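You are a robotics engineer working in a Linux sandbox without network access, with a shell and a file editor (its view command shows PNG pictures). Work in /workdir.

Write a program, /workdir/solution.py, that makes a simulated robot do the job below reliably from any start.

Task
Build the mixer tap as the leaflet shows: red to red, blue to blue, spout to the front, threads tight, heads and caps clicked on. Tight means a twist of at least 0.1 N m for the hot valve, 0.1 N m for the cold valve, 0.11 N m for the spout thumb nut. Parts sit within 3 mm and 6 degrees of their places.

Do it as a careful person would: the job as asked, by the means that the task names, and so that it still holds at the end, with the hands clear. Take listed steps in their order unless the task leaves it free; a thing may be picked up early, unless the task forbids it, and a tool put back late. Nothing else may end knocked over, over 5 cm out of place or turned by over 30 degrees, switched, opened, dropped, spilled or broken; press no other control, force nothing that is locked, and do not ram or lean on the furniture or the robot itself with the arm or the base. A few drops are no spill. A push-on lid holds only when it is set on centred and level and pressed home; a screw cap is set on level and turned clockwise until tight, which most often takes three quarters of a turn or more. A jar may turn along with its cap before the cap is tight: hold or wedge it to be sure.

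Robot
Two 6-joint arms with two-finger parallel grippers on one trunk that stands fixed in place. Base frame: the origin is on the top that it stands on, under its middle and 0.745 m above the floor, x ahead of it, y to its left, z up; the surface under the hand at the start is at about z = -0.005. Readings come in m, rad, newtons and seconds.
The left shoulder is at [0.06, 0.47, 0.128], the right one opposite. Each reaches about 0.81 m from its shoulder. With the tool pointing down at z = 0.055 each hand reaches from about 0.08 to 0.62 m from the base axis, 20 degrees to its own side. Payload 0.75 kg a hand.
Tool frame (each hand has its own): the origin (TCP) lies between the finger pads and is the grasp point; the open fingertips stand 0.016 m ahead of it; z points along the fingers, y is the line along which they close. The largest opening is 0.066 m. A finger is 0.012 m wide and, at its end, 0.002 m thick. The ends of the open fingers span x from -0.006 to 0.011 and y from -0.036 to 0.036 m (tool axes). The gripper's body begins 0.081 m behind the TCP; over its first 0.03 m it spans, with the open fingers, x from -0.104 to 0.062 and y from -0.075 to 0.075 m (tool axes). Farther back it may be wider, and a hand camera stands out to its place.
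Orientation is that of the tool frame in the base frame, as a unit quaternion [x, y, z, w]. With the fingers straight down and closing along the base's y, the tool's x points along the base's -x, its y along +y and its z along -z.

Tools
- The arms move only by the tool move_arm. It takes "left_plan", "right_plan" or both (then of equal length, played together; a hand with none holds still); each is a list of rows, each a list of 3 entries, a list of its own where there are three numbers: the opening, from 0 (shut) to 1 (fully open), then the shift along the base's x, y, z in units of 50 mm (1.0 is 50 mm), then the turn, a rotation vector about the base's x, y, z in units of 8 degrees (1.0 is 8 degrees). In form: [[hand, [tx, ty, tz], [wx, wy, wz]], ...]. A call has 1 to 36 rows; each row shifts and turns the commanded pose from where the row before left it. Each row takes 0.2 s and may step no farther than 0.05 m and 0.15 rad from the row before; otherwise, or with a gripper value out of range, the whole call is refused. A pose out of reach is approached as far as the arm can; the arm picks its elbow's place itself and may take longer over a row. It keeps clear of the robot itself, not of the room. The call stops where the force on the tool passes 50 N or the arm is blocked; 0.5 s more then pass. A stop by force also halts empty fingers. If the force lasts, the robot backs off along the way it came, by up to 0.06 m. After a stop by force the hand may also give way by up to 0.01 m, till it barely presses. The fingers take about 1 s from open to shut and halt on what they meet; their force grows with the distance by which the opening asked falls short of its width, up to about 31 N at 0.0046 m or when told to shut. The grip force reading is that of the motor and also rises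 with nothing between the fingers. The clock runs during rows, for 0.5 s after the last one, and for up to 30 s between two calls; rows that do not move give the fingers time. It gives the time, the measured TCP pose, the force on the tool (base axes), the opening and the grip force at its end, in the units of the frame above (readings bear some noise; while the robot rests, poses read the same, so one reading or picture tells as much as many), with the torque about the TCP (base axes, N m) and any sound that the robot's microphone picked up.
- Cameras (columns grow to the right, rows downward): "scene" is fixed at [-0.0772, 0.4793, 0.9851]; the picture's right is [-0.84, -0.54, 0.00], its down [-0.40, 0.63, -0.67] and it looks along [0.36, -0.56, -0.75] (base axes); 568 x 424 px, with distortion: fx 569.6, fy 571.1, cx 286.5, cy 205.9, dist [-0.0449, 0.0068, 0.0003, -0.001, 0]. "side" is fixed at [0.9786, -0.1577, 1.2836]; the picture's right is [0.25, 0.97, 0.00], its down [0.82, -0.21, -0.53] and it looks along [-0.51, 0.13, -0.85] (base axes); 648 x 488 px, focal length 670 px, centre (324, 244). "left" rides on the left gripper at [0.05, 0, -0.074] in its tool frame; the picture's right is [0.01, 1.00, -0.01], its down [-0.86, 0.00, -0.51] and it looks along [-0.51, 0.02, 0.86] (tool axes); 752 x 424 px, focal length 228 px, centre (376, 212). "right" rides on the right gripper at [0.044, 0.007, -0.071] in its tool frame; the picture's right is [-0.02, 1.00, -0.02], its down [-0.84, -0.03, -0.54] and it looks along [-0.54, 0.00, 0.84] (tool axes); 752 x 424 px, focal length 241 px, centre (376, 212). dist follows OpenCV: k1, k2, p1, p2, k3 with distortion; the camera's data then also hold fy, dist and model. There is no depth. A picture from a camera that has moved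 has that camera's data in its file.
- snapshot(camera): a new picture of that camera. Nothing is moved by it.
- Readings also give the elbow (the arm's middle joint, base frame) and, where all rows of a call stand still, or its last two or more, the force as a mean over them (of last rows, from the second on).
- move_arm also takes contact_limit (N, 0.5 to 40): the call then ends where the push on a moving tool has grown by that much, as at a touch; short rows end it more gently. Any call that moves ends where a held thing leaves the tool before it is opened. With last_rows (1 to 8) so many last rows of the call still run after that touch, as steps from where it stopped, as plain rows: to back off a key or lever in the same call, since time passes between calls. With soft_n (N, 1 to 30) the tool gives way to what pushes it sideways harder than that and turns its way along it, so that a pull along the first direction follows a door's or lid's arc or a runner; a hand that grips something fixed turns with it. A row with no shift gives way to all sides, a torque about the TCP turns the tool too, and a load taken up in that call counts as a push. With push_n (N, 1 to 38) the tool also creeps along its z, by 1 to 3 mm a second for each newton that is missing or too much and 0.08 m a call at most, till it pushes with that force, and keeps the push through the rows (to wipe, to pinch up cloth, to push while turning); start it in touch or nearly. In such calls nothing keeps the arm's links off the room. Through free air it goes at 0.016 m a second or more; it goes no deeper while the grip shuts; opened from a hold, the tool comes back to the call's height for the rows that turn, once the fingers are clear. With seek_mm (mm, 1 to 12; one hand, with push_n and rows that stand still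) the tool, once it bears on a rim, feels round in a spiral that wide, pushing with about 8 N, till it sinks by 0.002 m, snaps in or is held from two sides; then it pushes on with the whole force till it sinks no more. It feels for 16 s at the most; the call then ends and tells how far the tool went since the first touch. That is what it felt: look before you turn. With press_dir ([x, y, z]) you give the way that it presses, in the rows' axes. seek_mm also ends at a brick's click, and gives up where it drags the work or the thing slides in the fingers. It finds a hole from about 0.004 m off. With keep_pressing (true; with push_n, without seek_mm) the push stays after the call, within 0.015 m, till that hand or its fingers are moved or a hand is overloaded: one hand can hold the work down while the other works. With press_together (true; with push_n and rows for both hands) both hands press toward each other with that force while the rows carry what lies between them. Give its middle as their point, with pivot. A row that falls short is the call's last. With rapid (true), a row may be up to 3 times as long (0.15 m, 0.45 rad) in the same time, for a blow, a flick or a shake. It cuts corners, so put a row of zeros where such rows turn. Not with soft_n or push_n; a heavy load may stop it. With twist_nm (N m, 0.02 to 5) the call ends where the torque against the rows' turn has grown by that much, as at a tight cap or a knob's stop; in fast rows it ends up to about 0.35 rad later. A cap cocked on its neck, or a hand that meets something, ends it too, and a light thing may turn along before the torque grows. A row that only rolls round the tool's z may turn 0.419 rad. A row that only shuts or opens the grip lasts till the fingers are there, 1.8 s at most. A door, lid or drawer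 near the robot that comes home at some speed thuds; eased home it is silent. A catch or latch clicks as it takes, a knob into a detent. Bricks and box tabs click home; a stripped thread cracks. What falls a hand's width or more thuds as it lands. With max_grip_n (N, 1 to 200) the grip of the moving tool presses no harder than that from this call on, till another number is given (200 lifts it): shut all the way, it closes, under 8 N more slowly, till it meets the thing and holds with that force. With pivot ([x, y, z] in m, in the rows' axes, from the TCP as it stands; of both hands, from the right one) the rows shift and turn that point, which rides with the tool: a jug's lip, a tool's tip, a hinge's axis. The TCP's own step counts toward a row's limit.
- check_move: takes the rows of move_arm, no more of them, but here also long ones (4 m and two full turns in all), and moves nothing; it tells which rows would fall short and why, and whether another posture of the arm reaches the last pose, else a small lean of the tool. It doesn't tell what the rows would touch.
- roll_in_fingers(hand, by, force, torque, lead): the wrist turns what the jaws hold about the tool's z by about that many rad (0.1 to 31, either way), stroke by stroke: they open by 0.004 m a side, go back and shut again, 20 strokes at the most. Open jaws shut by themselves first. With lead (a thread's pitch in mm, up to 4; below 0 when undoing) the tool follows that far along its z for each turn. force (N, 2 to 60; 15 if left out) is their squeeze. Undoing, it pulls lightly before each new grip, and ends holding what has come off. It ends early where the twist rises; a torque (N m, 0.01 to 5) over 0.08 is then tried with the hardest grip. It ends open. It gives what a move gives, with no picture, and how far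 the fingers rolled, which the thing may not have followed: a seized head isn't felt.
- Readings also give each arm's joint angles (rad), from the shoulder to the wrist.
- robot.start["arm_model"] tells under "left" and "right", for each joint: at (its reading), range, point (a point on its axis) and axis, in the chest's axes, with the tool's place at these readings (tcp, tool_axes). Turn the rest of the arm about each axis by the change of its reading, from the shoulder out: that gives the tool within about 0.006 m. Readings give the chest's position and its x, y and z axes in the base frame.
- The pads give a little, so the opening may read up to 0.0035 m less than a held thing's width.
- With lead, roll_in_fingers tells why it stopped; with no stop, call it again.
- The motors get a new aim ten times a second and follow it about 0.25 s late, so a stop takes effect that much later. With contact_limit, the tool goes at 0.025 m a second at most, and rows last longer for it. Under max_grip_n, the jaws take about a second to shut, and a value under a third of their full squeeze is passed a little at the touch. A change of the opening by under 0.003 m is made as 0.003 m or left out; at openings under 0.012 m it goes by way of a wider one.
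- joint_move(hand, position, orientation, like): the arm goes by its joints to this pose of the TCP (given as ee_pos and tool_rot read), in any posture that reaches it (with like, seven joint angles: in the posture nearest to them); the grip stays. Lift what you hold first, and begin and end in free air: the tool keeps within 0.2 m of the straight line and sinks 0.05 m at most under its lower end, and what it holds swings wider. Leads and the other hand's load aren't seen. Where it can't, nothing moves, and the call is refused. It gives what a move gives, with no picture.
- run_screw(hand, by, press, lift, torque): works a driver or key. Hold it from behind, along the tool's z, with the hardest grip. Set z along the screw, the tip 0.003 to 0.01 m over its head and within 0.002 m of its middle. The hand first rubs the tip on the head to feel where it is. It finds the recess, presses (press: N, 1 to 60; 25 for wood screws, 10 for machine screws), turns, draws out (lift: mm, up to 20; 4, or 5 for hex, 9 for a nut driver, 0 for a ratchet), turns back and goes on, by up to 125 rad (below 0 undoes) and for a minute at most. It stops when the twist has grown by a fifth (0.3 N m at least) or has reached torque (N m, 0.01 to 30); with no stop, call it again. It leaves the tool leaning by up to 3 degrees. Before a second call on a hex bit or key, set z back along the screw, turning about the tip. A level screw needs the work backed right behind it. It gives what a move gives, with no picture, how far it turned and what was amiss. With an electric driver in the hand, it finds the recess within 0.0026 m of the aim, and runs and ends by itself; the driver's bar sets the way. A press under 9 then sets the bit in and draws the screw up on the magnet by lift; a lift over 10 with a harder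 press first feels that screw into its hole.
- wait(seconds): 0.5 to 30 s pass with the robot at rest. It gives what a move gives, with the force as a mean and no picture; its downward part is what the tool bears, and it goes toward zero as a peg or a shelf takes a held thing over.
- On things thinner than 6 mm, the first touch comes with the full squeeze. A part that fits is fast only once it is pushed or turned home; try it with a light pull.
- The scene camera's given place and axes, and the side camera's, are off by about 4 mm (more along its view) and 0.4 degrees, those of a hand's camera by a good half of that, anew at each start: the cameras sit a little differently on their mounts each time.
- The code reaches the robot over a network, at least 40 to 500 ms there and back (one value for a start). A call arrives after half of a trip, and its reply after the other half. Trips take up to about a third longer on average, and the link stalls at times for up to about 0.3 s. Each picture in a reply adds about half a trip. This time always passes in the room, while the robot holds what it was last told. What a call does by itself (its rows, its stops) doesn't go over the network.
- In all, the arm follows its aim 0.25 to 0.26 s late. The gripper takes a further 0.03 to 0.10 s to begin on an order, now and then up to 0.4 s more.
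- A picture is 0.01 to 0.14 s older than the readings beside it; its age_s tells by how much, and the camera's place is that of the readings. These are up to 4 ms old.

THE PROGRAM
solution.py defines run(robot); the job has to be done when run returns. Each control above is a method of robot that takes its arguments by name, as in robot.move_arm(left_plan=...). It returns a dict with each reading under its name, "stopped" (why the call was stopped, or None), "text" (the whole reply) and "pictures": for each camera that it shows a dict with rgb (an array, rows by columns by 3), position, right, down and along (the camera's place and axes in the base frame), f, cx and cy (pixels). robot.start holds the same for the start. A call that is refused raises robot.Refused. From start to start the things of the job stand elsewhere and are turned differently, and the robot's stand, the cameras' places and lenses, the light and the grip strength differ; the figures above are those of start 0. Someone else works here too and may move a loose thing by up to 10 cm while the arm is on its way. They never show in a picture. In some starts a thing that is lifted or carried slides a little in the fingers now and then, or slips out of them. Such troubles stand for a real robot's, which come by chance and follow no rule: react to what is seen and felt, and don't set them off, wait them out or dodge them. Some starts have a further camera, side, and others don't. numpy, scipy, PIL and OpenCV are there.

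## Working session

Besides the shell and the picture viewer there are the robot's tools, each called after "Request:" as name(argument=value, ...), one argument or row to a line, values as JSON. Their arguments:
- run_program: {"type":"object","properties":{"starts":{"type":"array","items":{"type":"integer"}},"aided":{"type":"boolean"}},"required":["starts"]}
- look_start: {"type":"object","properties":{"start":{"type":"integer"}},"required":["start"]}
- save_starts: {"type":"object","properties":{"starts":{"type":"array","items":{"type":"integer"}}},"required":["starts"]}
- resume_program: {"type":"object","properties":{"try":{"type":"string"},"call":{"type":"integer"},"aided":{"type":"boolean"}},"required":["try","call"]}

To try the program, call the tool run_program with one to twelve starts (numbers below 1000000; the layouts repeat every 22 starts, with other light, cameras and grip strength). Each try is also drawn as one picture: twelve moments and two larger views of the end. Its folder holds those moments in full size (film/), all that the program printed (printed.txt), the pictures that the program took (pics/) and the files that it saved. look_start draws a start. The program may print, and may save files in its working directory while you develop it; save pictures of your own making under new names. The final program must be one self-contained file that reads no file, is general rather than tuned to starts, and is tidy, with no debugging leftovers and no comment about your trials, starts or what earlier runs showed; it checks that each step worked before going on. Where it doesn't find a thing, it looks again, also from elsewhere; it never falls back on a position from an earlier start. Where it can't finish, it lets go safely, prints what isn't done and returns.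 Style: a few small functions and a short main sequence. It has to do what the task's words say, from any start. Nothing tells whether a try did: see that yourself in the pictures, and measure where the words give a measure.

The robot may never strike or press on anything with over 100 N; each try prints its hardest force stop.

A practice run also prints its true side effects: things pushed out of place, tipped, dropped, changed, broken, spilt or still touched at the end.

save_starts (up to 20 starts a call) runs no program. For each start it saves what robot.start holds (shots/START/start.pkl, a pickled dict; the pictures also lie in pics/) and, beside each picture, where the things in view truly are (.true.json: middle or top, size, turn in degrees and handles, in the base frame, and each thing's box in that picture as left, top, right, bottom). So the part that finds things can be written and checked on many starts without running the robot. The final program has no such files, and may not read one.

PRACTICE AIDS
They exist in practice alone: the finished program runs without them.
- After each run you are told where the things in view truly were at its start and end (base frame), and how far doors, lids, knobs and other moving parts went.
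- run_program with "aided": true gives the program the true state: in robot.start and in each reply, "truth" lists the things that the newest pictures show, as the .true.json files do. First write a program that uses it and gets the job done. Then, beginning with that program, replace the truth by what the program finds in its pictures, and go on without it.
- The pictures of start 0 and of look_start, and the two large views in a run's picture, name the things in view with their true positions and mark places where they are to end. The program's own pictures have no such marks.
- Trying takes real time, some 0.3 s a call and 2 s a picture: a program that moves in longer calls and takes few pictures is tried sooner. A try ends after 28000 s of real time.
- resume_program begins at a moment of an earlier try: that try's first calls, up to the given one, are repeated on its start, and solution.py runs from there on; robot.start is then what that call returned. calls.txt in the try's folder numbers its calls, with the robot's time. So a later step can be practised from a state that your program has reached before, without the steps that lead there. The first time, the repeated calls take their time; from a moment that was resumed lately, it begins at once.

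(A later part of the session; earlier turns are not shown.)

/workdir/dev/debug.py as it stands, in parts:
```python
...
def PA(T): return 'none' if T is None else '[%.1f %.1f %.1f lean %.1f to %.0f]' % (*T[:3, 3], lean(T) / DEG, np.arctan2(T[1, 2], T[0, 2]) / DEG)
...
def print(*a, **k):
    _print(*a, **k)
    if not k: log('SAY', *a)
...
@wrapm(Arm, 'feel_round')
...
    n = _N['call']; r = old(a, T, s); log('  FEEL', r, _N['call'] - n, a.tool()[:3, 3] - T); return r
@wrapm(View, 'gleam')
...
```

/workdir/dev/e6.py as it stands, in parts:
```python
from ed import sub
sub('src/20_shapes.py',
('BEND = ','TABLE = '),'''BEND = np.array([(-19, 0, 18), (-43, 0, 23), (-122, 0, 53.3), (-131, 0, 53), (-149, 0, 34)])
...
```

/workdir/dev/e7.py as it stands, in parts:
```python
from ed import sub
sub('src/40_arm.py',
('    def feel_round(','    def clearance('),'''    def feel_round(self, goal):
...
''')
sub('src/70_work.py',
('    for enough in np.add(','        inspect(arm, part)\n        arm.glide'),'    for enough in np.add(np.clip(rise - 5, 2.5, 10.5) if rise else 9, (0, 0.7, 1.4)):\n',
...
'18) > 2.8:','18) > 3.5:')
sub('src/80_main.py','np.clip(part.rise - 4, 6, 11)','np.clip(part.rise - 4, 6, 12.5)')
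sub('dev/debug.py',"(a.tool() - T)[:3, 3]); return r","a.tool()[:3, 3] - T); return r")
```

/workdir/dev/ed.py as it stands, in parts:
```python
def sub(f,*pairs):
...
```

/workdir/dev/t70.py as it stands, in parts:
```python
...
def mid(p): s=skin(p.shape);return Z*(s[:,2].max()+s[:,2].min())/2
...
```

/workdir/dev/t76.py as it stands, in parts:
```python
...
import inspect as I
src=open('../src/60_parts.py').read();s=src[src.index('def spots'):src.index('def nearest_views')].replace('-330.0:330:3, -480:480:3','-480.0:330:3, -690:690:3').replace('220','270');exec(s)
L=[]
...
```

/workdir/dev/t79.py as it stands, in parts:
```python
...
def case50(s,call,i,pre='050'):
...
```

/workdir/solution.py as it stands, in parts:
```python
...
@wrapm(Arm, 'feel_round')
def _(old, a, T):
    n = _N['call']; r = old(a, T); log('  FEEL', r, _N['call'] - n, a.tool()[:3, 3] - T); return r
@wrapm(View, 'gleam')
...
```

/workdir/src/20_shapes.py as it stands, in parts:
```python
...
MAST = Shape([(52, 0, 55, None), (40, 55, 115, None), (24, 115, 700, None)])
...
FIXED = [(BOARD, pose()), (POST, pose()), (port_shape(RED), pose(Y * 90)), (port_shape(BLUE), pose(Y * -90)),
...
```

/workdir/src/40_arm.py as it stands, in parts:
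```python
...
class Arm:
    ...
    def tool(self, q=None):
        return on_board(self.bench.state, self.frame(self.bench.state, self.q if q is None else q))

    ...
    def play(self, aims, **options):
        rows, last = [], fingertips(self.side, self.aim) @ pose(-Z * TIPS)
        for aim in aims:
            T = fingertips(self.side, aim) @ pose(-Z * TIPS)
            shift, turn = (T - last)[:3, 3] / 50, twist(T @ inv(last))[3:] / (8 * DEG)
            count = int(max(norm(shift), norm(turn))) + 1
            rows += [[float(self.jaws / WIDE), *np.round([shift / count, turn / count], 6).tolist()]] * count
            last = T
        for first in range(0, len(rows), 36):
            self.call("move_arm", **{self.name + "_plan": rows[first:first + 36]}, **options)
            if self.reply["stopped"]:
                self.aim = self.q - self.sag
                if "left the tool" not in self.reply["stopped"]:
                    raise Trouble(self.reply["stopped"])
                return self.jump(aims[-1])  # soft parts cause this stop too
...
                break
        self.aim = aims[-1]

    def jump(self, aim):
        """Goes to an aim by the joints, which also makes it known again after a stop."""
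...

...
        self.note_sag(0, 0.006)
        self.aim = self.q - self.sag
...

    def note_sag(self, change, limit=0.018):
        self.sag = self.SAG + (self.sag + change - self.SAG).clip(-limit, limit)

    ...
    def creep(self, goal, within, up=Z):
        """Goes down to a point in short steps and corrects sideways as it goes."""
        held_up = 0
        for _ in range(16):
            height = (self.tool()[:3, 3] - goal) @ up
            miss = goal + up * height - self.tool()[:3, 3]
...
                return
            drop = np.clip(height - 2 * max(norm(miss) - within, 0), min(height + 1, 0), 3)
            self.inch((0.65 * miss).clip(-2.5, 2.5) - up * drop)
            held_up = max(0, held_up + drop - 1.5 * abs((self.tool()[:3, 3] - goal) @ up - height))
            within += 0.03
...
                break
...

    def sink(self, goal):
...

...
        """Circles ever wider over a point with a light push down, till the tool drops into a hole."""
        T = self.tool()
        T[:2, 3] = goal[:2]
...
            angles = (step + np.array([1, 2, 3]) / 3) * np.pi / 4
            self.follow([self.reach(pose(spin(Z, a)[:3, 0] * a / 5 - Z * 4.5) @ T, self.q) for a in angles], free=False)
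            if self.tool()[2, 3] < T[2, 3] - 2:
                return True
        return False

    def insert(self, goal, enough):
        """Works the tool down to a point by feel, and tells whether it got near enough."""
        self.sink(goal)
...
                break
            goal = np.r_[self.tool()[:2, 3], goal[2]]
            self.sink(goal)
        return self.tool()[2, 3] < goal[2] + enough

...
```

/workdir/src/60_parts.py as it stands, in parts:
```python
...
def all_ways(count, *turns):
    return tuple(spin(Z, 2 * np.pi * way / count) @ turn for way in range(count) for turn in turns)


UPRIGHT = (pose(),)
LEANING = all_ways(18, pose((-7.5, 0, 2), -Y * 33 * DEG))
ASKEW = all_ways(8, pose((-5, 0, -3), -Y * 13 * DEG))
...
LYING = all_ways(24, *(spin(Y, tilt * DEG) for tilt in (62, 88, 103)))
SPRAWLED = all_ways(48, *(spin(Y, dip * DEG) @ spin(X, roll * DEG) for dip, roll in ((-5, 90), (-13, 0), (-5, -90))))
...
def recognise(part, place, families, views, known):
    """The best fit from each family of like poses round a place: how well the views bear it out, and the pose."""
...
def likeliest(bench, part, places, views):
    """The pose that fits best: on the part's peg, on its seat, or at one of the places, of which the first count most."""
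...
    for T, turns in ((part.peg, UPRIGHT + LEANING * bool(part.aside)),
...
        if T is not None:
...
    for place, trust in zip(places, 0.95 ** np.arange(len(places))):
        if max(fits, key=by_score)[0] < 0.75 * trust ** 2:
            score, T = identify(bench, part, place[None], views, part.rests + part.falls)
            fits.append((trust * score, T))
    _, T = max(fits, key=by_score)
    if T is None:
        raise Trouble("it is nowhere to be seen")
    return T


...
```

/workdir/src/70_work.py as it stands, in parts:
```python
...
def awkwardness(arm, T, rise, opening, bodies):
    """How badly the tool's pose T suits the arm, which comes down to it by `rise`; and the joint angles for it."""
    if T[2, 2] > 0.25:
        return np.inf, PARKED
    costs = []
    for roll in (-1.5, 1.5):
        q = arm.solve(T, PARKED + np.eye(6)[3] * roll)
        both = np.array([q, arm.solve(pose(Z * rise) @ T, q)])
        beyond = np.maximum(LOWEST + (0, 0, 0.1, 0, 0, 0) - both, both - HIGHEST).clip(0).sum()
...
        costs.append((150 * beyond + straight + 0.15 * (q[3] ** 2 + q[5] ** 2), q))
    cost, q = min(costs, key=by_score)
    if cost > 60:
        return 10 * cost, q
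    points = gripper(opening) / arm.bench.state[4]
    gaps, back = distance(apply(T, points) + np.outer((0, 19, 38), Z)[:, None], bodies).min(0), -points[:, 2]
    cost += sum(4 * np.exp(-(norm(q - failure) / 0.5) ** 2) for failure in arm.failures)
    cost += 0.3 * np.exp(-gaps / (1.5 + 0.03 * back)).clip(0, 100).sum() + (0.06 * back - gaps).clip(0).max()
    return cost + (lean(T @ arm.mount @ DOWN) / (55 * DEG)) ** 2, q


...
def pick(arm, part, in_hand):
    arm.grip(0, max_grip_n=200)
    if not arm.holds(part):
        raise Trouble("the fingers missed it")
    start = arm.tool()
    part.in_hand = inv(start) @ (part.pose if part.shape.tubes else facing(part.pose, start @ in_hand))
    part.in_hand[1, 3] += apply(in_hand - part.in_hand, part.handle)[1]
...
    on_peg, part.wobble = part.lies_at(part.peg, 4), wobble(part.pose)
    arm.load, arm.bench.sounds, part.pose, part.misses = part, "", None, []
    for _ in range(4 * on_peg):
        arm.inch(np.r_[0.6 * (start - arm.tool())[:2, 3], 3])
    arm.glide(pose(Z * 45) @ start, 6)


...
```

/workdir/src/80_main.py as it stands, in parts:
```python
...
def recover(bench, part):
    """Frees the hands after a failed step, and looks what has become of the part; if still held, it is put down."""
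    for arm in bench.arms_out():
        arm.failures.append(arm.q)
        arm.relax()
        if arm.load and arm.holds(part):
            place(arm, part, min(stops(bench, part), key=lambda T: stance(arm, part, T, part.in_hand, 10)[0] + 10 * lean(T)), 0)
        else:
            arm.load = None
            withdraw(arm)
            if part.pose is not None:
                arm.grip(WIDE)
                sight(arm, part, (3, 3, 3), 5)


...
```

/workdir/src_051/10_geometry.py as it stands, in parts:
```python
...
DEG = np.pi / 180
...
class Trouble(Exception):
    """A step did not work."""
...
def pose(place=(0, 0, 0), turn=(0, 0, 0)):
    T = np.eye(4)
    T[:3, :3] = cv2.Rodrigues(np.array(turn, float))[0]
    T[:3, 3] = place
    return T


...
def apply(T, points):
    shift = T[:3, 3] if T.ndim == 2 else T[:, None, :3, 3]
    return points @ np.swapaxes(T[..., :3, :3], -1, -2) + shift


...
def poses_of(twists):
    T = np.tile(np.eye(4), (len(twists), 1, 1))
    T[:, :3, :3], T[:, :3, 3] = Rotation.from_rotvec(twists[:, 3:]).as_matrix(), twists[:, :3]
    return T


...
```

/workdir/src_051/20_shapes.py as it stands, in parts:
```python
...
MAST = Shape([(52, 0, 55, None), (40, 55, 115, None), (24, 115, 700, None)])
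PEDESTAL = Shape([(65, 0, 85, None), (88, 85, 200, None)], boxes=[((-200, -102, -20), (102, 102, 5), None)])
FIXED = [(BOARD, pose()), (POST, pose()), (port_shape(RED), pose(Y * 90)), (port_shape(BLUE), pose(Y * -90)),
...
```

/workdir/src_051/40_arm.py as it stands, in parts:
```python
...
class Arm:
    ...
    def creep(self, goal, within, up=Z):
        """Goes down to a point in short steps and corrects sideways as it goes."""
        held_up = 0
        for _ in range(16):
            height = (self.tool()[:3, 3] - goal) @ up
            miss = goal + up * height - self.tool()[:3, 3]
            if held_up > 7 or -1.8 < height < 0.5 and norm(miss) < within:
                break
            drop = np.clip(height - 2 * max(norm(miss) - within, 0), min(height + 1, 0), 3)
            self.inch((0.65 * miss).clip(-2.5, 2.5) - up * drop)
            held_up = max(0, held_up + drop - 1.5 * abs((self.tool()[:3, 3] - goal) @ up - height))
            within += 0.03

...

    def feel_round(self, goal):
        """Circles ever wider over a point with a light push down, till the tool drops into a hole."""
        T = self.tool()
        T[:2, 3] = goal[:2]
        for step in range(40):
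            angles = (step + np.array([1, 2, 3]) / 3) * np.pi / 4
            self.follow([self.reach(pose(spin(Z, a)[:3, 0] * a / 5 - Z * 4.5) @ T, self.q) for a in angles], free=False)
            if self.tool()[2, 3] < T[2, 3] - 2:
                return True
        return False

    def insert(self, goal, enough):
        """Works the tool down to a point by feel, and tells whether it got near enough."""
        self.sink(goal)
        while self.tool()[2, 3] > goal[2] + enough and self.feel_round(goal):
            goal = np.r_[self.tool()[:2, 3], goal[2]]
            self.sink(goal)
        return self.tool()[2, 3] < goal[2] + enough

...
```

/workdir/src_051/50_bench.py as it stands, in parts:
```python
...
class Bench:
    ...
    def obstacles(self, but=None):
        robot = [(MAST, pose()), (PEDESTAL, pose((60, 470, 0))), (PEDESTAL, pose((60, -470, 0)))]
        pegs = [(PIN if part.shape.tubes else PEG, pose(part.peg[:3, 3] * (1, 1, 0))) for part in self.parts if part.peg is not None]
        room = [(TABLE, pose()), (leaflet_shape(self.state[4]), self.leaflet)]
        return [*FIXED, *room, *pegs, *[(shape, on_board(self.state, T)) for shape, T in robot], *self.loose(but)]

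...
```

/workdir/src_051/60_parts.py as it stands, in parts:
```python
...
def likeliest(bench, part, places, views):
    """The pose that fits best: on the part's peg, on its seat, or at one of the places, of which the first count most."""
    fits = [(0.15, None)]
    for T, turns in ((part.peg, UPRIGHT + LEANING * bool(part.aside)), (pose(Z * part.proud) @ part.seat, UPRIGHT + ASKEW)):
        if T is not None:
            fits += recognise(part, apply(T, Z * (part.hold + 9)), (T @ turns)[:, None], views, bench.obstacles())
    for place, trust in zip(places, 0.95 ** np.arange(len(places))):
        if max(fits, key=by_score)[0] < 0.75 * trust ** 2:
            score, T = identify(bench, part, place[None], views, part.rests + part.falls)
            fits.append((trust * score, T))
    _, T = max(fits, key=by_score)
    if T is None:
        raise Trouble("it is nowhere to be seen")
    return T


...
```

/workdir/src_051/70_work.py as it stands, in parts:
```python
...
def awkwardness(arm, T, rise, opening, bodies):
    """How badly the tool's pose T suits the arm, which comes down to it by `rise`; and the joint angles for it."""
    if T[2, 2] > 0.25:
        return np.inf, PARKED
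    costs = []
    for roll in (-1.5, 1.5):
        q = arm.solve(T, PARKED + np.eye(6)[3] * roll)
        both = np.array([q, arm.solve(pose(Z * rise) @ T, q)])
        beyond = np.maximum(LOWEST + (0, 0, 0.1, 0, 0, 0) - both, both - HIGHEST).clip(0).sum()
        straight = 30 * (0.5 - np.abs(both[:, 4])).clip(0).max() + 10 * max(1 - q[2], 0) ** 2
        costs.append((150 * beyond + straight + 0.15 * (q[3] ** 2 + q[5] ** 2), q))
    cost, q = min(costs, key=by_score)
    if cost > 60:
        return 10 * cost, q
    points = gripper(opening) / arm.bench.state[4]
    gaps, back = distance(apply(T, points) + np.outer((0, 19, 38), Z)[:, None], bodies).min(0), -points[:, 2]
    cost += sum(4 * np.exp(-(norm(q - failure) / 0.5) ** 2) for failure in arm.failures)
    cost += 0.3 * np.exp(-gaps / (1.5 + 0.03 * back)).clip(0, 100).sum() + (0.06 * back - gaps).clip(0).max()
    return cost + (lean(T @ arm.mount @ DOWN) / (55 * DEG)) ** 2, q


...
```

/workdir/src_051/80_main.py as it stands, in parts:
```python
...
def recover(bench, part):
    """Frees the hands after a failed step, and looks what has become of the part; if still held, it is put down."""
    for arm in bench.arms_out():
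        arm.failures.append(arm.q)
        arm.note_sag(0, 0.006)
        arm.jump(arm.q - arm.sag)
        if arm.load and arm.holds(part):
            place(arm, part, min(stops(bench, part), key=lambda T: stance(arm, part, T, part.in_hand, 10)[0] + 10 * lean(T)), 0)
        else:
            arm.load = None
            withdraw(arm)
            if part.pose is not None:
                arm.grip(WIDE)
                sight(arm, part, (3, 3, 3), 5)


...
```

```bash
cd /workdir/dev && python - <<'E'
from ed import sub
sub('src/40_arm.py','''        held_up = 0
        for _ in range(16):''','''        held_up = 0
        for _ in range(16):''','''            if held_up > 7 or -1.8 < height < 0.5 and norm(miss) < within:
                break
''','''            if -1.8 < height < 0.5 and norm(miss) < within:
                return
''','''            within += 0.03
''','''            within += 0.03
            if held_up > 7:
                break
        self.relax()
''','''    def note_sag(''','''    def relax(self):
        """Takes the present place as the aim, wherever the robot's own aim has got to."""
        self.note_sag(0, 0.006)
        self.aim = self.q - self.sag
        self.jump(self.aim)

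    def note_sag(''','''                return self.jump(aims[-1])  # soft parts cause this stop too
''','''                return self.jump(aims[-1])  # soft parts cause this stop too
            if "out of reach" in self.reply["text"]:
                aims = [self.q - self.sag]
                break
''','def feel_round(self, goal):','def feel_round(self, goal, steps):','for step in range(40):','for step in range(steps):',
'''        while self.tool()[2, 3] > goal[2] + enough and self.feel_round(goal):
''','''        for steps in (40, 8):
            if self.tool()[2, 3] < goal[2] + enough or not self.feel_round(goal, steps):
                break
''')
sub('src/80_main.py','''        arm.note_sag(0, 0.006)
        arm.jump(arm.q - arm.sag)
''','''        arm.relax()
''')
sub('src/20_shapes.py','(88, 85, 200, None)]','(88, 85, 130, None), (106, 130, 200, None)]')
sub('src/70_work.py','''        straight = 30 * (0.5 - np.abs(both[:, 4])).clip(0).max() + 10 * max(1 - q[2], 0) ** 2
''','''        bend = np.abs(both[:, 4]).min()
        straight = 30 * max(0.5 - bend, 0) + 10 * max(0.9 - bend, 0) ** 2 + 10 * max(1 - q[2], 0) ** 2
''','''    on_peg, part.wobble =''','''    if apply(part.in_hand, part.handle)[2] > -0.2 * part.depth:
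        raise Trouble("the fingers do not reach round it")
    on_peg, part.wobble =''')
sub('src/60_parts.py','LYING = ','COCKED = all_ways(12, pose((-7, 0, 5), Y * 30 * DEG), pose((-8, 0, 10), Y * 47 * DEG))\nLYING = ',
('    fits = [(0.15, None)]','    for place, trust'),'''    fits, grid = [(0.15, None)], poses_of(np.mgrid[-4:5:2, -4:5:2, -2:3:2, :1, :1, :1].reshape(6, -1).T)
    for T, turns in ((part.peg, UPRIGHT + LEANING * bool(part.aside)),
                     (pose(Z * part.proud) @ part.seat, UPRIGHT + ASKEW + COCKED * bool(part.colour))):
        if T is not None:
            fits += recognise(part, apply(T, Z * (part.hold + 9)), [grid @ T @ turn for turn in turns], views, bench.obstacles())
''')
sub('dev/debug.py','''def _(old, a, T):
    n = _N['call']; r = old(a, T)''','''def _(old, a, T, s):
    n = _N['call']; r = old(a, T, s)''')
E
./rec.sh 051_start56 'hot head' "SAY|TRUE|FOUND|PRESS|sink|sight|grip 0" 170 | head -24;  ./rec.sh 051_start56 'thumb nut' "SAY|TRUE|FOUND|PRESS|sink|sight|grip 0" 170 | head -6; grep IDENT ../runs/051_start79/log.txt | grep nut | cut -c1-100 | head -3
cat > t84.py <<'E'
from t79 import *
b,p,T,V,C=case50(55,676,3,'051');print(PA(T));T=likeliest(b,p,[],V+C);print(PA(T),apply(T,mid(p)));T=likeliest(b,p,[],V);print(PA(T),apply(T,mid(p)))
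E
python t84.py
```

```text
843 sight [6.4 160.0 -0.8 lean 0.1 to -179] -> none q 0.14 
843 TRUE [ 52.5 231. 16.5] tilt 0 yaw 223
843 SAY it is not where it should be
899 FOUND [55.9 229.6 -0.7 lean 0.0 to 97]
899 TRUE [ 52.5 231. 16.5] tilt 0 yaw 223
902 sight [55.9 229.6 -0.7 lean 0.0 to 97] -> [55.8 229.7 -2.3 lean 0.0 to 0] q 0.75 
904 sight [55.8 229.7 -2.3 lean 0.0 to 0] -> [56.2 229.7 -2.3 lean 0.0 to 0] q 0.80 
911 grip 0.0 {'max_grip_n': 200} -> 47.9 32.7 tool [ 54.6 230.2 2.9] scale 1.022
933 sink 0.1 -0.5 18.2 | -0.0 -0.1 15.8 | 0.7 -0.2 14.8 | 0.9 -0.2 14.5
937 sink 0.0 0.0 11.9 | 0.1 0.3 9.6 | 0.2 -0.0 9.1 | 0.3 -0.1 8.5
941 sight [1.6 90.5 135.5 lean 2.4 to 132] -> [3.8 90.5 135.2 lean 5.6 to 171] q 0.82 
941 TRUE [ -0.9 91.1 152.5] tilt 2 yaw 43
974 PRESS 8.4 F 45 
1010 PRESS 1.8 F 27 snap
1384 sight [-2.2 10.1 137.4 lean 15.1 to 126] -> none q 0.41 
1384 TRUE [ -55.2 -143. 9.7] tilt 0 yaw 12
1384 SAY it is not where it should be
1440 FOUND [-56.4 -141.8 -0.3 lean 0.0 to -117]
1440 TRUE [ -55.2 -143. 9.7] tilt 0 yaw 12
1444 sight [-56.4 -141.8 -0.3 lean 0.0 to -117] -> [-56.8 -142.1 -0.2 lean 0.0 to 0] q 0.73 
  38    46s IDENT thumb nut 16 1 0.31 [42.4 -140.3 -2.2 lean 0.0 to -101] 5s
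  38    46s IDENT thumb nut 16 1 0.32 [42.0 -140.6 -2.6 lean 0.0 to -108] 3s
1057  1408s IDENT thumb nut 1 86 0.36 [140.1 -258.8 -2.3 lean 43.4 to 1] 1s
[1.9 -93.8 87.5 lean 18.2 to -117 head 134]
[2.2 -81.9 98.7 lean 47.3 to -102 head -91] [  -2.26 -103.08  118.74]
[3.0 -82.2 99.7 lean 46.8 to -104 head -119] [  -2.25 -103.03  119.91]
```

```bash
cd /workdir && wc -l src/*.py && cat mk.sh && cat src/10_geometry.py src/20_shapes.py src/30_view.py
```

```text
   82 src/10_geometry.py
  162 src/20_shapes.py
  158 src/30_view.py
  282 src/40_arm.py
  103 src/50_bench.py
  246 src/60_parts.py
  410 src/70_work.py
   61 src/80_main.py
 1504 total
#!/bin/sh
# mk.sh [experiment] : builds solution.py with the practice hooks
cd /workdir; cat src/[1-9]*.py $1 dev/debug.py > solution.py; python -m py_compile solution.py
"""Builds the mixer tap in the leaflet's order.

Lengths are in mm. The work is planned in the board's frame (origin on its top, x away from the
robot) at the kit's nominal size; every hand picture ties the soft arms to that frame anew.
"""
from dataclasses import dataclass, field, replace
from itertools import product
from operator import itemgetter

import cv2
import numpy as np
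from numpy.linalg import inv, norm
from scipy.spatial.transform import Rotation

DEG = np.pi / 180
X, Y, Z = np.eye(3)
RANDOM = np.random.default_rng(0)
by_score = itemgetter(0)


class Trouble(Exception):
    """A step did not work."""


# ---------------------------------------------------------------- poses

def pose(place=(0, 0, 0), turn=(0, 0, 0)):
    T = np.eye(4)
    T[:3, :3] = cv2.Rodrigues(np.array(turn, float))[0]
    T[:3, 3] = place
    return T


def spin(axis, angle):
    return pose(turn=axis * angle)


def apply(T, points):
    shift = T[:3, 3] if T.ndim == 2 else T[:, None, :3, 3]
    return points @ np.swapaxes(T[..., :3, :3], -1, -2) + shift


def twist(T):
    return np.r_[T[:3, 3], Rotation.from_matrix(T[:3, :3]).as_rotvec()]


def poses_of(twists):
    T = np.tile(np.eye(4), (len(twists), 1, 1))
    T[:, :3, :3], T[:, :3, 3] = Rotation.from_rotvec(twists[:, 3:]).as_matrix(), twists[:, :3]
    return T


def slopes(function, x):
    """How the pose function(x) shifts and turns in its own frame with each entry of x."""
    back = inv(function(x))
    return np.array([twist(back @ function(x + step)) for step in np.eye(len(x)) * 1e-5]).T / 1e-5


def doubt(T, shifts, turns):
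    """The covariance of the pose T in its own frame, from mm and degrees along the outer frame's axes."""
    axes = np.kron(np.eye(2), T[:3, :3])
    return axes.T @ np.diag(np.r_[shifts, np.radians(turns)] ** 2) @ axes


def lean(T):
    return np.arccos(np.clip(T[2, 2], -1, 1))


def heading(T):
    return np.arctan2(T[1, 0] - T[0, 1], T[0, 0] + T[1, 1])


def wrap(angle, period=2 * np.pi):
    return (angle + period / 2) % period - period / 2


def kalman(x, P, H, surprise, information):
    gain = P @ H.T @ information @ inv(np.eye(len(H)) + H @ P @ H.T @ information)
    P = P - gain @ H @ P
    return x + gain @ surprise, (P + P.T) / 2


# ---------------------------------------------------------------- shapes

# How the log of red, green and blue differs between the inside and the outside of an edge.
ANY, WARM, COOL = (0, 0, 0), (1, 0, -1), (-1, 0, 1)
RED, BLUE, GOLD = (0.75, -1.15, 0.4), (-0.6, 0, 0.6), (0, 1.2, -1.2)
DARK, LIGHT = (-0.2, -0.2, -0.2), (0.2, 0.2, 0.2)
RING = np.array([(np.cos(angle), np.sin(angle), 0) for angle in np.arange(0, 360, 4) * DEG])


@dataclass
class Shape:
    solids: list = field(default_factory=list)  # cylinders: radius, foot, top, cue of the outline or None
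    rims: list = field(default_factory=list)    # circles: radius, height, cue[, inside lies below (1) or above (-1)]
    boxes: list = field(default_factory=list)   # lowest corner, highest corner, cue of the outline or None
    lines: list = field(default_factory=list)   # start, end, way to the outside, cue
    tubes: list = field(default_factory=list)   # start, end, radius
    arcs: list = field(default_factory=list)    # radius, height, cue, the half toward the eye (1) or away from it (-1)
    marks: list = field(default_factory=list)   # rims by which the underside is told from the top
    bore: float = 0                             # the radius of a hole along the axis that can be seen through


def port_shape(colour):
    return Shape([(25, 34, 40.5, None), (19, 40, 94.3, None), (19.15, 78.6, 90, colour), (13.7, 94, 97.2, None)],
                 [(24.8, 40.6, ANY), (19.15, 78.6, colour, -1), (19.15, 90, colour, 1), (13.7, 97.1, GOLD)])


def valve_shape(colour):
    return Shape([(7.5, 0, 2, None), (9.2, 1.5, 14, ANY), (9.5, 2.3, 8.2, colour), (16.2, 14, 17, ANY),
                  (14, 17, 30, None), (11.9, 30, 33, colour), (3.9, 33, 59, ANY)],
                 [(8, 0, ANY, -1), (9.5, 2.3, colour, -1), (9.5, 8.2, colour, 1), (16.2, 14, ANY),
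                  (11.9, 30, colour, -1), (11.9, 33, colour, 1), (3.3, 59.5, ANY, 1)])


def head_shape(colour):
    return Shape([(12, 0, 9.5, None), (23, 9.5, 22, colour), (21, 22, 26, colour), (18, 26, 32, None)],
                 [(12, 0, ANY), (23, 9.5, colour), (18, 32, ANY), (8.5, 32, ANY)], marks=[(3.9, 0, DARK)])


def cap_shape(colour):
    return Shape([(7, 0, 5.5, colour), (10.4, 5.5, 15.6, colour)],
                 arcs=[(10.45, 15.5, colour, -1), (10.5, 5.7, colour, 1)], marks=[(7, 0, ANY)])


def leaflet_shape(size):
    """The leaflet's stand, in the frame of its sloping face; it is not sized with the kit."""
    return Shape(boxes=[(np.divide((0, -210, back), size), np.divide((323, 210, 0), size), cue) for back, cue in ((0, WARM), (-160, None))])


def finger_shape(opening):
    """The outline of both fingers, in the frame of their tips."""
    lines = [((15.1, 18.2, -37.1), (8, 2.95, -2), (1, 0.3, 0.3)), ((6, 0.25, 0.1), (-0.5, 0.25, 0), (0, -1, 0.3)),
             ((-3.4, 0.55, -3), (-15.9, 4, -37.1), (-0.3, -1, 0))]
    return Shape(lines=[((a + Y * opening / 2) * side, (b + Y * opening / 2) * side, np.multiply(out, side), DARK)
                        for a, b, out in lines for side in ((1, 1, 1), (1, -1, 1))])


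BOARD = Shape(boxes=[((-135, -300, -12), (135, 300, 0), WARM), ((-35, -125, 0), (35, 125, 34), ANY),
                     ((-10, -90, 56), (10, 90, 80), None)])
BLOCK = Shape(rims=[(10.3, 18.2, DARK)], boxes=[((-17, -17, 0), (17, 17, 18.2), ANY)])
POST = Shape([(19.5, 48, 89.6, None), (8.4, 89.6, 134, GOLD), (3, 134, 146, None)], [(19.4, 89.6, ANY), (8.4, 134, ANY)])
SEAL = Shape([(18.8, 0, 4, None)], arcs=[(18.6, 0, DARK, 1), (18.6, 4, DARK, -1), (14.2, 4, LIGHT, 1)])
PEG = Shape([(17, 0, 8, None), (13.1, 8, 15, None)])
PIN = Shape([(7.5, 0, 15, None)])
BEARING = Shape([(19.1, 0, 5, None)], [(18.9, 0, ANY), (18.9, 5, ANY), (9.8, 5, ANY)])
SHROUD = Shape([(21.5, 0, 22, ANY)], [(21.5, 0, ANY), (21.1, 22, ANY), (4.7, 22, ANY)], marks=[(18.2, 0, DARK)])
NUT = Shape([(12, 0, 3.5, None), (16.5, 3.5, 13.5, ANY), (14, 13.5, 18, None)],
            [(16.5, 3.5, ANY), (16.5, 13.5, ANY), (13.5, 18, ANY)], marks=[(4.2, 0, DARK)])
BEND = np.array([(-19, 0, 18), (-43, 0, 23), (-122, 0, 53.3), (-131, 0, 53), (-149, 0, 34)])
SPOUT = Shape([(18, 0, 39.5, ANY)], [(17.8, 0, ANY), (8.6, 1, ANY), (17.5, 39.5, ANY), (10.4, 39.5, ANY)],
              tubes=[(a, b, 8.7) for a, b in zip(BEND, BEND[1:])], bore=8.8)
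TABLE = Shape(boxes=[((-2000, -2000, -200), (2000, 2000, -12), None)])
MAST = Shape([(52, 0, 55, None), (40, 55, 115, None), (24, 115, 700, None)])
PEDESTAL = Shape([(65, 0, 85, None), (88, 85, 130, None), (106, 130, 200, None)], boxes=[((-200, -102, -20), (102, 102, 5), None)])
FIXED = [(BOARD, pose()), (POST, pose()), (port_shape(RED), pose(Y * 90)), (port_shape(BLUE), pose(Y * -90)),
         (BLOCK, pose((-90, 180, 0))), (BLOCK, pose((-90, -180, 0)))]


def contour(shape, eye):
    """Rows of point, step along the edge, way to the outside and cue, in the shape's frame."""
    lines, rows = list(shape.lines), []
    for radius, height, cue, *side in shape.rims + shape.marks:
        rows.append((RING * radius + Z * height, np.cross(Z, RING) * radius * 4 * DEG, Z * side[0] if side else RING, cue))
    for radius, height, cue, half in shape.arcs:
        arc = RING[(RING @ eye - radius) * (eye[2] - height) * half > 0]
        rows.append((arc * radius + Z * height, np.cross(Z, arc) * radius * 4 * DEG, arc, cue))
    for (radius, foot, top, cue), side in product(shape.solids, (-1, 1)):
        if cue and norm(eye[:2]) > radius:
            way = spin(Z, np.arctan2(eye[1], eye[0]) + side * np.arccos(radius / norm(eye[:2])))[:3, 0]
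            lines.append((way * radius + Z * foot, way * radius + Z * top, way, cue))
    for (start, end, radius), side in product(shape.tubes, (-1, 1)):
        way = np.cross(end - start, eye - start) * side
        lines.append((start + way * radius / norm(way), end + way * radius / norm(way), way / norm(way), ANY))
    for (start, knee, radius), (_, end, _) in zip(shape.tubes, shape.tubes[1:]):
        along, *across = np.linalg.svd([eye - knee])[2]
        arc = RING[::3, :2] @ across
        arc = arc[(arc @ (knee - start) > 0) & (arc @ (knee - end) > 0)]
        rows.append((knee + arc * radius, np.cross(along, arc) * radius * 12 * DEG, arc, ANY))
    for (x, y, foot), (far_x, far_y, top), cue in shape.boxes:
        corners, down = np.array([(x, y, top), (far_x, y, top), (far_x, far_y, top), (x, far_y, top)]), Z * (foot - top)
        for start, end, outside in zip(corners, np.roll(corners, 1, 0), (-X, -Y, X, Y)):
            if cue and foot < top and (eye - start) @ outside > 0:
                lines += [(start, end, outside, LIGHT), (start + down, end + down, outside, cue)]
            elif cue:
                lines.append((start, end, outside, cue))
    for start, end, outside, cue in lines:
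        count = int(norm(np.subtract(end, start)) / 1.5) + 1
        step = np.subtract(end, start) / count
        rows.append((start + (np.arange(count)[:, None] + 0.5) * step, step, outside, cue))
    return np.vstack([np.hstack(np.broadcast_arrays(*row)) for row in rows])


def hidden(points, eye, bodies):
    """Which points lie behind one of the bodies (pairs of shape and pose)."""
    behind = np.zeros(len(points), bool)
    for shape, T in bodies:
        start = apply(inv(T), points)
        ray = apply(inv(T), eye) - start + 1e-9
        nearest = -(start[:, :2] * ray[:, :2]).sum(1) / (ray[:, :2] ** 2).sum(1)
        for radius, foot, top, _ in shape.solids:
            first, last = np.sort(np.clip((np.array([[foot + 0.2], [top - 0.2]]) - start[:, 2]) / ray[:, 2], 0, 1), 0)
            passing = norm(start[:, :2] + np.array([first, nearest.clip(first, last), last])[..., None] * ray[:, :2], axis=2)
            behind |= (last > first) & (passing.min(0) < radius - 0.3) & (passing.max(0) > shape.bore)
        for low, high, _ in shape.boxes:
            first, last = np.sort([(np.add(low, 0.3) - start) / ray, (np.add(high, -0.3) - start) / ray], 0)
            behind |= last.min(1).clip(0, 1) > first.max(1).clip(0, 1)
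    return behind


def distance(points, bodies):
    """How far each point lies from the nearest of the bodies; below zero inside one."""
    nearest = np.full(points.shape[:-1], np.inf)
    for shape, T in bodies:
        local = apply(inv(T), points)
        out, up = np.hypot(local[..., 0], local[..., 1]), local[..., 2]
        gaps = [np.stack([out - radius, np.maximum(foot - up, up - top)]) for radius, foot, top, _ in shape.solids]
        gaps += [np.moveaxis(np.maximum(low - local, local - high), -1, 0) for low, high, _ in shape.boxes]
        for start, end, radius in shape.tubes:
            share = ((local - start) @ (end - start) / norm(end - start) ** 2).clip(0, 1)
            gaps.append(norm(local - start - share[..., None] * (end - start), axis=-1)[None] - radius)
        for gap in gaps:
            nearest = np.minimum(nearest, np.sqrt((gap.clip(0) ** 2).sum(0)) + np.minimum(gap.max(0), 0))
    return nearest


def skin(shape):
    """Points that span the shape."""
    rings = [RING[::6] * radius + Z * height for radius, foot, top, _ in shape.solids for height in (foot, top)]
    return np.vstack(rings + [np.linspace(start, end, 6) - Z * radius for start, end, radius in shape.tubes])


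def floor(points):
    """The height of the board or the table under each point."""
    return np.where((np.abs(points[..., :2]) < (135, 300)).all(-1), 0, -12)


def resting(shape, T):
    """The pose (or poses) T, let down till the shape touches the floor."""
    points, T = apply(T, skin(shape)), T.copy()
    T[..., 2, 3] += (floor(points) - points[..., 2]).max(-1)
    return T


# ---------------------------------------------------------------- pictures

def camera_pose(picture):
    axes = np.array([picture[name] for name in ("right", "down", "along")]).T
    return pose(np.array(picture["position"]) * 1000, Rotation.from_matrix(axes).as_rotvec())


def tinted(log_rgb, colour):
    return ((log_rgb @ colour - 0.17) / 0.15).clip(0, 1)


class View:
    """A picture with its camera's pose T."""

    def __init__(self, picture, T):
        self.T = T
        self.focal = np.array([picture["f"], picture.get("fy", picture["f"])])
        self.centre = np.array([picture["cx"], picture["cy"]]) - 0.5
        self.bend = picture.get("dist", (0, 0))
        self.rgb = cv2.GaussianBlur(picture["rgb"].astype(np.float32), (0, 0), 0.8)
        self.log = np.log(self.rgb + 24)
        self.clear = np.pad(np.ones(np.array(self.rgb.shape[:2]) - 6, np.uint8), 3)
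        self.gradients = {}

    def pixels(self, local):
        flat = local[..., :2] / np.maximum(local[..., 2:], 1)
        if self.bend[0]:
            r2 = np.minimum((flat ** 2).sum(-1, keepdims=True), 1)
            flat = flat * (1 + self.bend[0] * r2 + self.bend[1] * r2 ** 2)
        return np.clip(flat * self.focal + self.centre, -9e3, 9e3)

    def at(self, image, uv):
        u, v = np.moveaxis(np.rint(uv).astype(int), -1, 0)
        return image[v.clip(0, image.shape[0] - 1), u.clip(0, image.shape[1] - 1)]

    def sample(self, image, points):
        return self.at(image, self.pixels(apply(inv(self.T), points)))

    def gleam(self, points):
        """How bright the brighter of these points are, against the picture as a whole."""
        grey = self.rgb.mean(2)
        return np.percentile(self.sample(grey, points), 80) / np.median(grey[self.clear > 0])

    def cover(self, local):
        """Marks what lies behind the hull of these points (camera frame) as hidden."""
        cv2.fillConvexPoly(self.clear, cv2.convexHull(self.pixels(local).round().astype(np.int32)), 0)

    def project(self, edges, T):
        """Pixels, outward normals and lengths of the edges of a thing at pose (or poses) T."""
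        T = inv(self.T) @ T
        uv, ahead, outside = (self.pixels(apply(T, edges[:, :3] + step)) for step in (0, edges[:, 3:6], edges[:, 6:9]))
        length = norm(ahead - uv, axis=-1) + 1e-9
        normal = (ahead - uv)[..., ::-1] * (1, -1) / length[..., None]
        return uv, normal * np.sign((normal * (outside - uv)).sum(-1, keepdims=True)), length

    def edges(self, bodies, others, frame, spacing=3):
        """The bodies' edges that show, about `spacing` pixels apart, in the given frame."""
        rows, eye = [], self.T[:3, 3]
        for shape, T in bodies:
            local, M = contour(shape, apply(inv(T), eye)), inv(frame) @ T
            rows.append(np.c_[apply(M, local[:, :3]), local[:, 3:6] @ M[:3, :3].T, local[:, 6:9] @ M[:3, :3].T, local[:, 9:]])
        rows = np.vstack(rows)
        uv, _, length = self.project(rows, frame)
        rows = rows[(self.at(self.clear, uv) > 0) & (np.diff(np.cumsum(length) // spacing, prepend=0) > 0)]
        return rows[~hidden(apply(frame, rows[:, :3]), eye, [*bodies, *others])]

    def scores(self, edges, poses, blur):
        """For each of some like poses, how well the picture bears out the edges: 0 for not at all, at most 1."""
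        if blur not in self.gradients:
            soft = cv2.GaussianBlur(self.log, (0, 0), blur) * np.hypot(blur, 1) / 10
            self.gradients[blur] = np.dstack([cv2.Sobel(soft, -1, k, 1 - k) * self.clear[..., None] for k in (1, 0)])
        result, cue = [], edges[:, 9:].astype(np.float32)
        nu, nv = self.project(edges, poses[len(poses) // 2])[1].astype(np.float32).T[..., None]
        for batch in np.array_split(inv(self.T) @ poses, len(poses) * len(edges) // 100000 + 1):
            du, dv = np.split(self.at(self.gradients[blur], self.pixels(apply(batch, edges[:, :3]))), 2, -1)
            across, along = du * nu + dv * nv, du * nv - dv * nu
            power, stray, tint = (np.einsum("...i,...i", a, b) for a, b in ((across, across), (along, along), (across, cue)))
            score = np.maximum(power - 3 * stray, 0) / (power + 0.001) * np.where(cue.any(1), np.tanh(-tint / 0.02), 1)
            result.append(score.sum(-1) / max(len(edges), 12))
        return np.concatenate(result)

    def paint(self, colour, place, known):
        """A mask of where the colour shows round a place, but not on known things."""
        mask = tinted(self.log, colour) * self.clear
        (rows, columns), eye = np.nonzero(mask), self.T[:3, 3]
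        rays = np.c_[(np.c_[columns, rows] - self.centre) / self.focal, np.ones(len(rows))] @ self.T[:3, :3].T
        points = eye + rays * (rays @ (place - eye) / (rays ** 2).sum(1))[:, None]
        near = norm(points - place, axis=1) < 45
        near[near] = ~hidden(points[near] + rays[near] * 25, eye, [body for body in known if not body[0].boxes])
        mask[rows, columns] *= near
        return mask

    def overlaps(self, shape, colour, mask, poses):
        """For each of some like poses, how well the shape's faces of that colour cover the mask: 0 to 1."""
        T = inv(self.T) @ poses[len(poses) // 2]
        points = np.vstack([RING * min(radius, radius + top - up, radius + up - foot) + Z * up.clip(foot, top)
                            for radius, foot, top, cue in shape.solids if cue == colour
                            for up in np.arange(foot - radius, top + radius, 0.8)])
        points, grain = points[~hidden(apply(T, points), np.zeros(3), [(shape, T)])], max(1, self.focal[0] / T[2, 3])
        points = points[np.unique(self.pixels(apply(T, points)) // grain @ (1, 1e4), return_index=True)[1]]
        return 2 * self.sample(mask, apply(poses, points)).sum(1) / (len(points) + mask.sum() / grain ** 2 + 1)

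    def search(self, edges, T, spread):
        """The pose round T that the picture bears out best."""
        def scatter(count, share):
            return poses_of(RANDOM.multivariate_normal(np.zeros(6), spread, count, "ignore") * share)

        edges, best, share = edges[::len(edges) // 120 + 1], T[None], 1.3
        span = np.median(norm(self.project(edges, T @ scatter(30, 1))[0] - self.project(edges, T)[0], axis=-1))
        while span * share > 1:
            count = int(np.clip(15 * (span * share) ** 2, 400, 8000))
            poses = np.insert(best[RANDOM.integers(len(best), size=count)] @ scatter(count, share), count // 2, best[0], 0)
            best = poses[np.argsort(-self.scores(edges, poses, int(np.clip(span * share / 3, 1, 3))))[:12]]
            share /= 2.2
        return best[0]

    def match(self, edges, T, reach):
        """The nearest strong edge across each modelled one: pixel, normal and weight."""
        uv, normal, _ = self.project(edges, T)
        offsets = np.arange(-reach - 1.5, reach + 1.6, 0.5)
        spots = (uv[:, None] + offsets[:, None] * normal[:, None]).astype(np.float32)
        rgb = cv2.remap(self.rgb, spots, None, cv2.INTER_CUBIC, borderMode=cv2.BORDER_REPLICATE).clip(0) + 24
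        step = norm(rgb[:, 3:-1] - rgb[:, 1:-3], axis=2)
        before, here, after = step[:, :-2], step[:, 1:-1], step[:, 2:]
        change, cue = np.log(rgb[:, :-6] / rgb[:, 6:]), edges[:, None, 9:]
        agree = np.where(cue.any(2), np.tanh((change * cue).sum(2) / 0.06).clip(0), 1)
        strength = np.tanh((norm(change, axis=2) - 0.05) / 0.25).clip(0) * agree * ((here > before) & (here >= after))
        best = np.arange(len(uv)), (strength * here ** 0.25 * np.exp(-(offsets[3:-3] / reach) ** 2)).argmax(1)
        shift = offsets[3:-3] + 0.25 * ((after - before) / np.maximum(2 * here - before - after, 1e-6)).clip(-1, 1)
        return uv + shift[best][:, None] * normal, normal, strength[best]

    def fit(self, edges, T, expected, spread):
        """Pulls the pose T onto the picture: pose, what the picture tells of it, and the share of edges found."""
        points, stiffness = edges[:, :3], inv(spread)
        moves = np.array([np.broadcast_to(a, points.shape) for a in np.eye(3)] + [np.cross(a, points) for a in np.eye(3)])
        for reach in (5, 4, 3, 2, 2):
            found, normal, strength = self.match(edges, T, reach)
            uv = self.pixels(apply(inv(self.T) @ T, points))
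            J = ((self.pixels(apply(inv(self.T) @ T, points + 1e-4 * moves)) - uv) * normal).sum(2).T / 1e-4
            gap, strayed, change = ((found - uv) * normal).sum(1), twist(inv(expected) @ T), np.zeros(6)
            for _ in range(4):
                close = 1 / (1 + ((gap - J @ change) * 3 / reach) ** 2)
                weighted = J.T * strength * close * 0.5
                change = np.linalg.solve(weighted @ J + stiffness, weighted @ gap - stiffness @ strayed)
            T = T @ pose(change[:3], change[3:])
        return T, weighted @ J, np.mean(np.minimum(3 * strength, 1) * close)

    def track(self, bodies, others, T, spread):
        """Where the frame T, which carries the bodies, truly is: as `fit` gives it."""
        edges = self.edges(bodies, others, T)
        if len(edges) >= 15:
            found = self.search(edges, T, spread)
            edges = self.edges([(shape, found @ inv(T) @ place) for shape, place in bodies], others, found)
            if len(edges) >= 15:
                return self.fit(edges, found, T, spread)
        return T, np.zeros((6, 6)), 0.0
```

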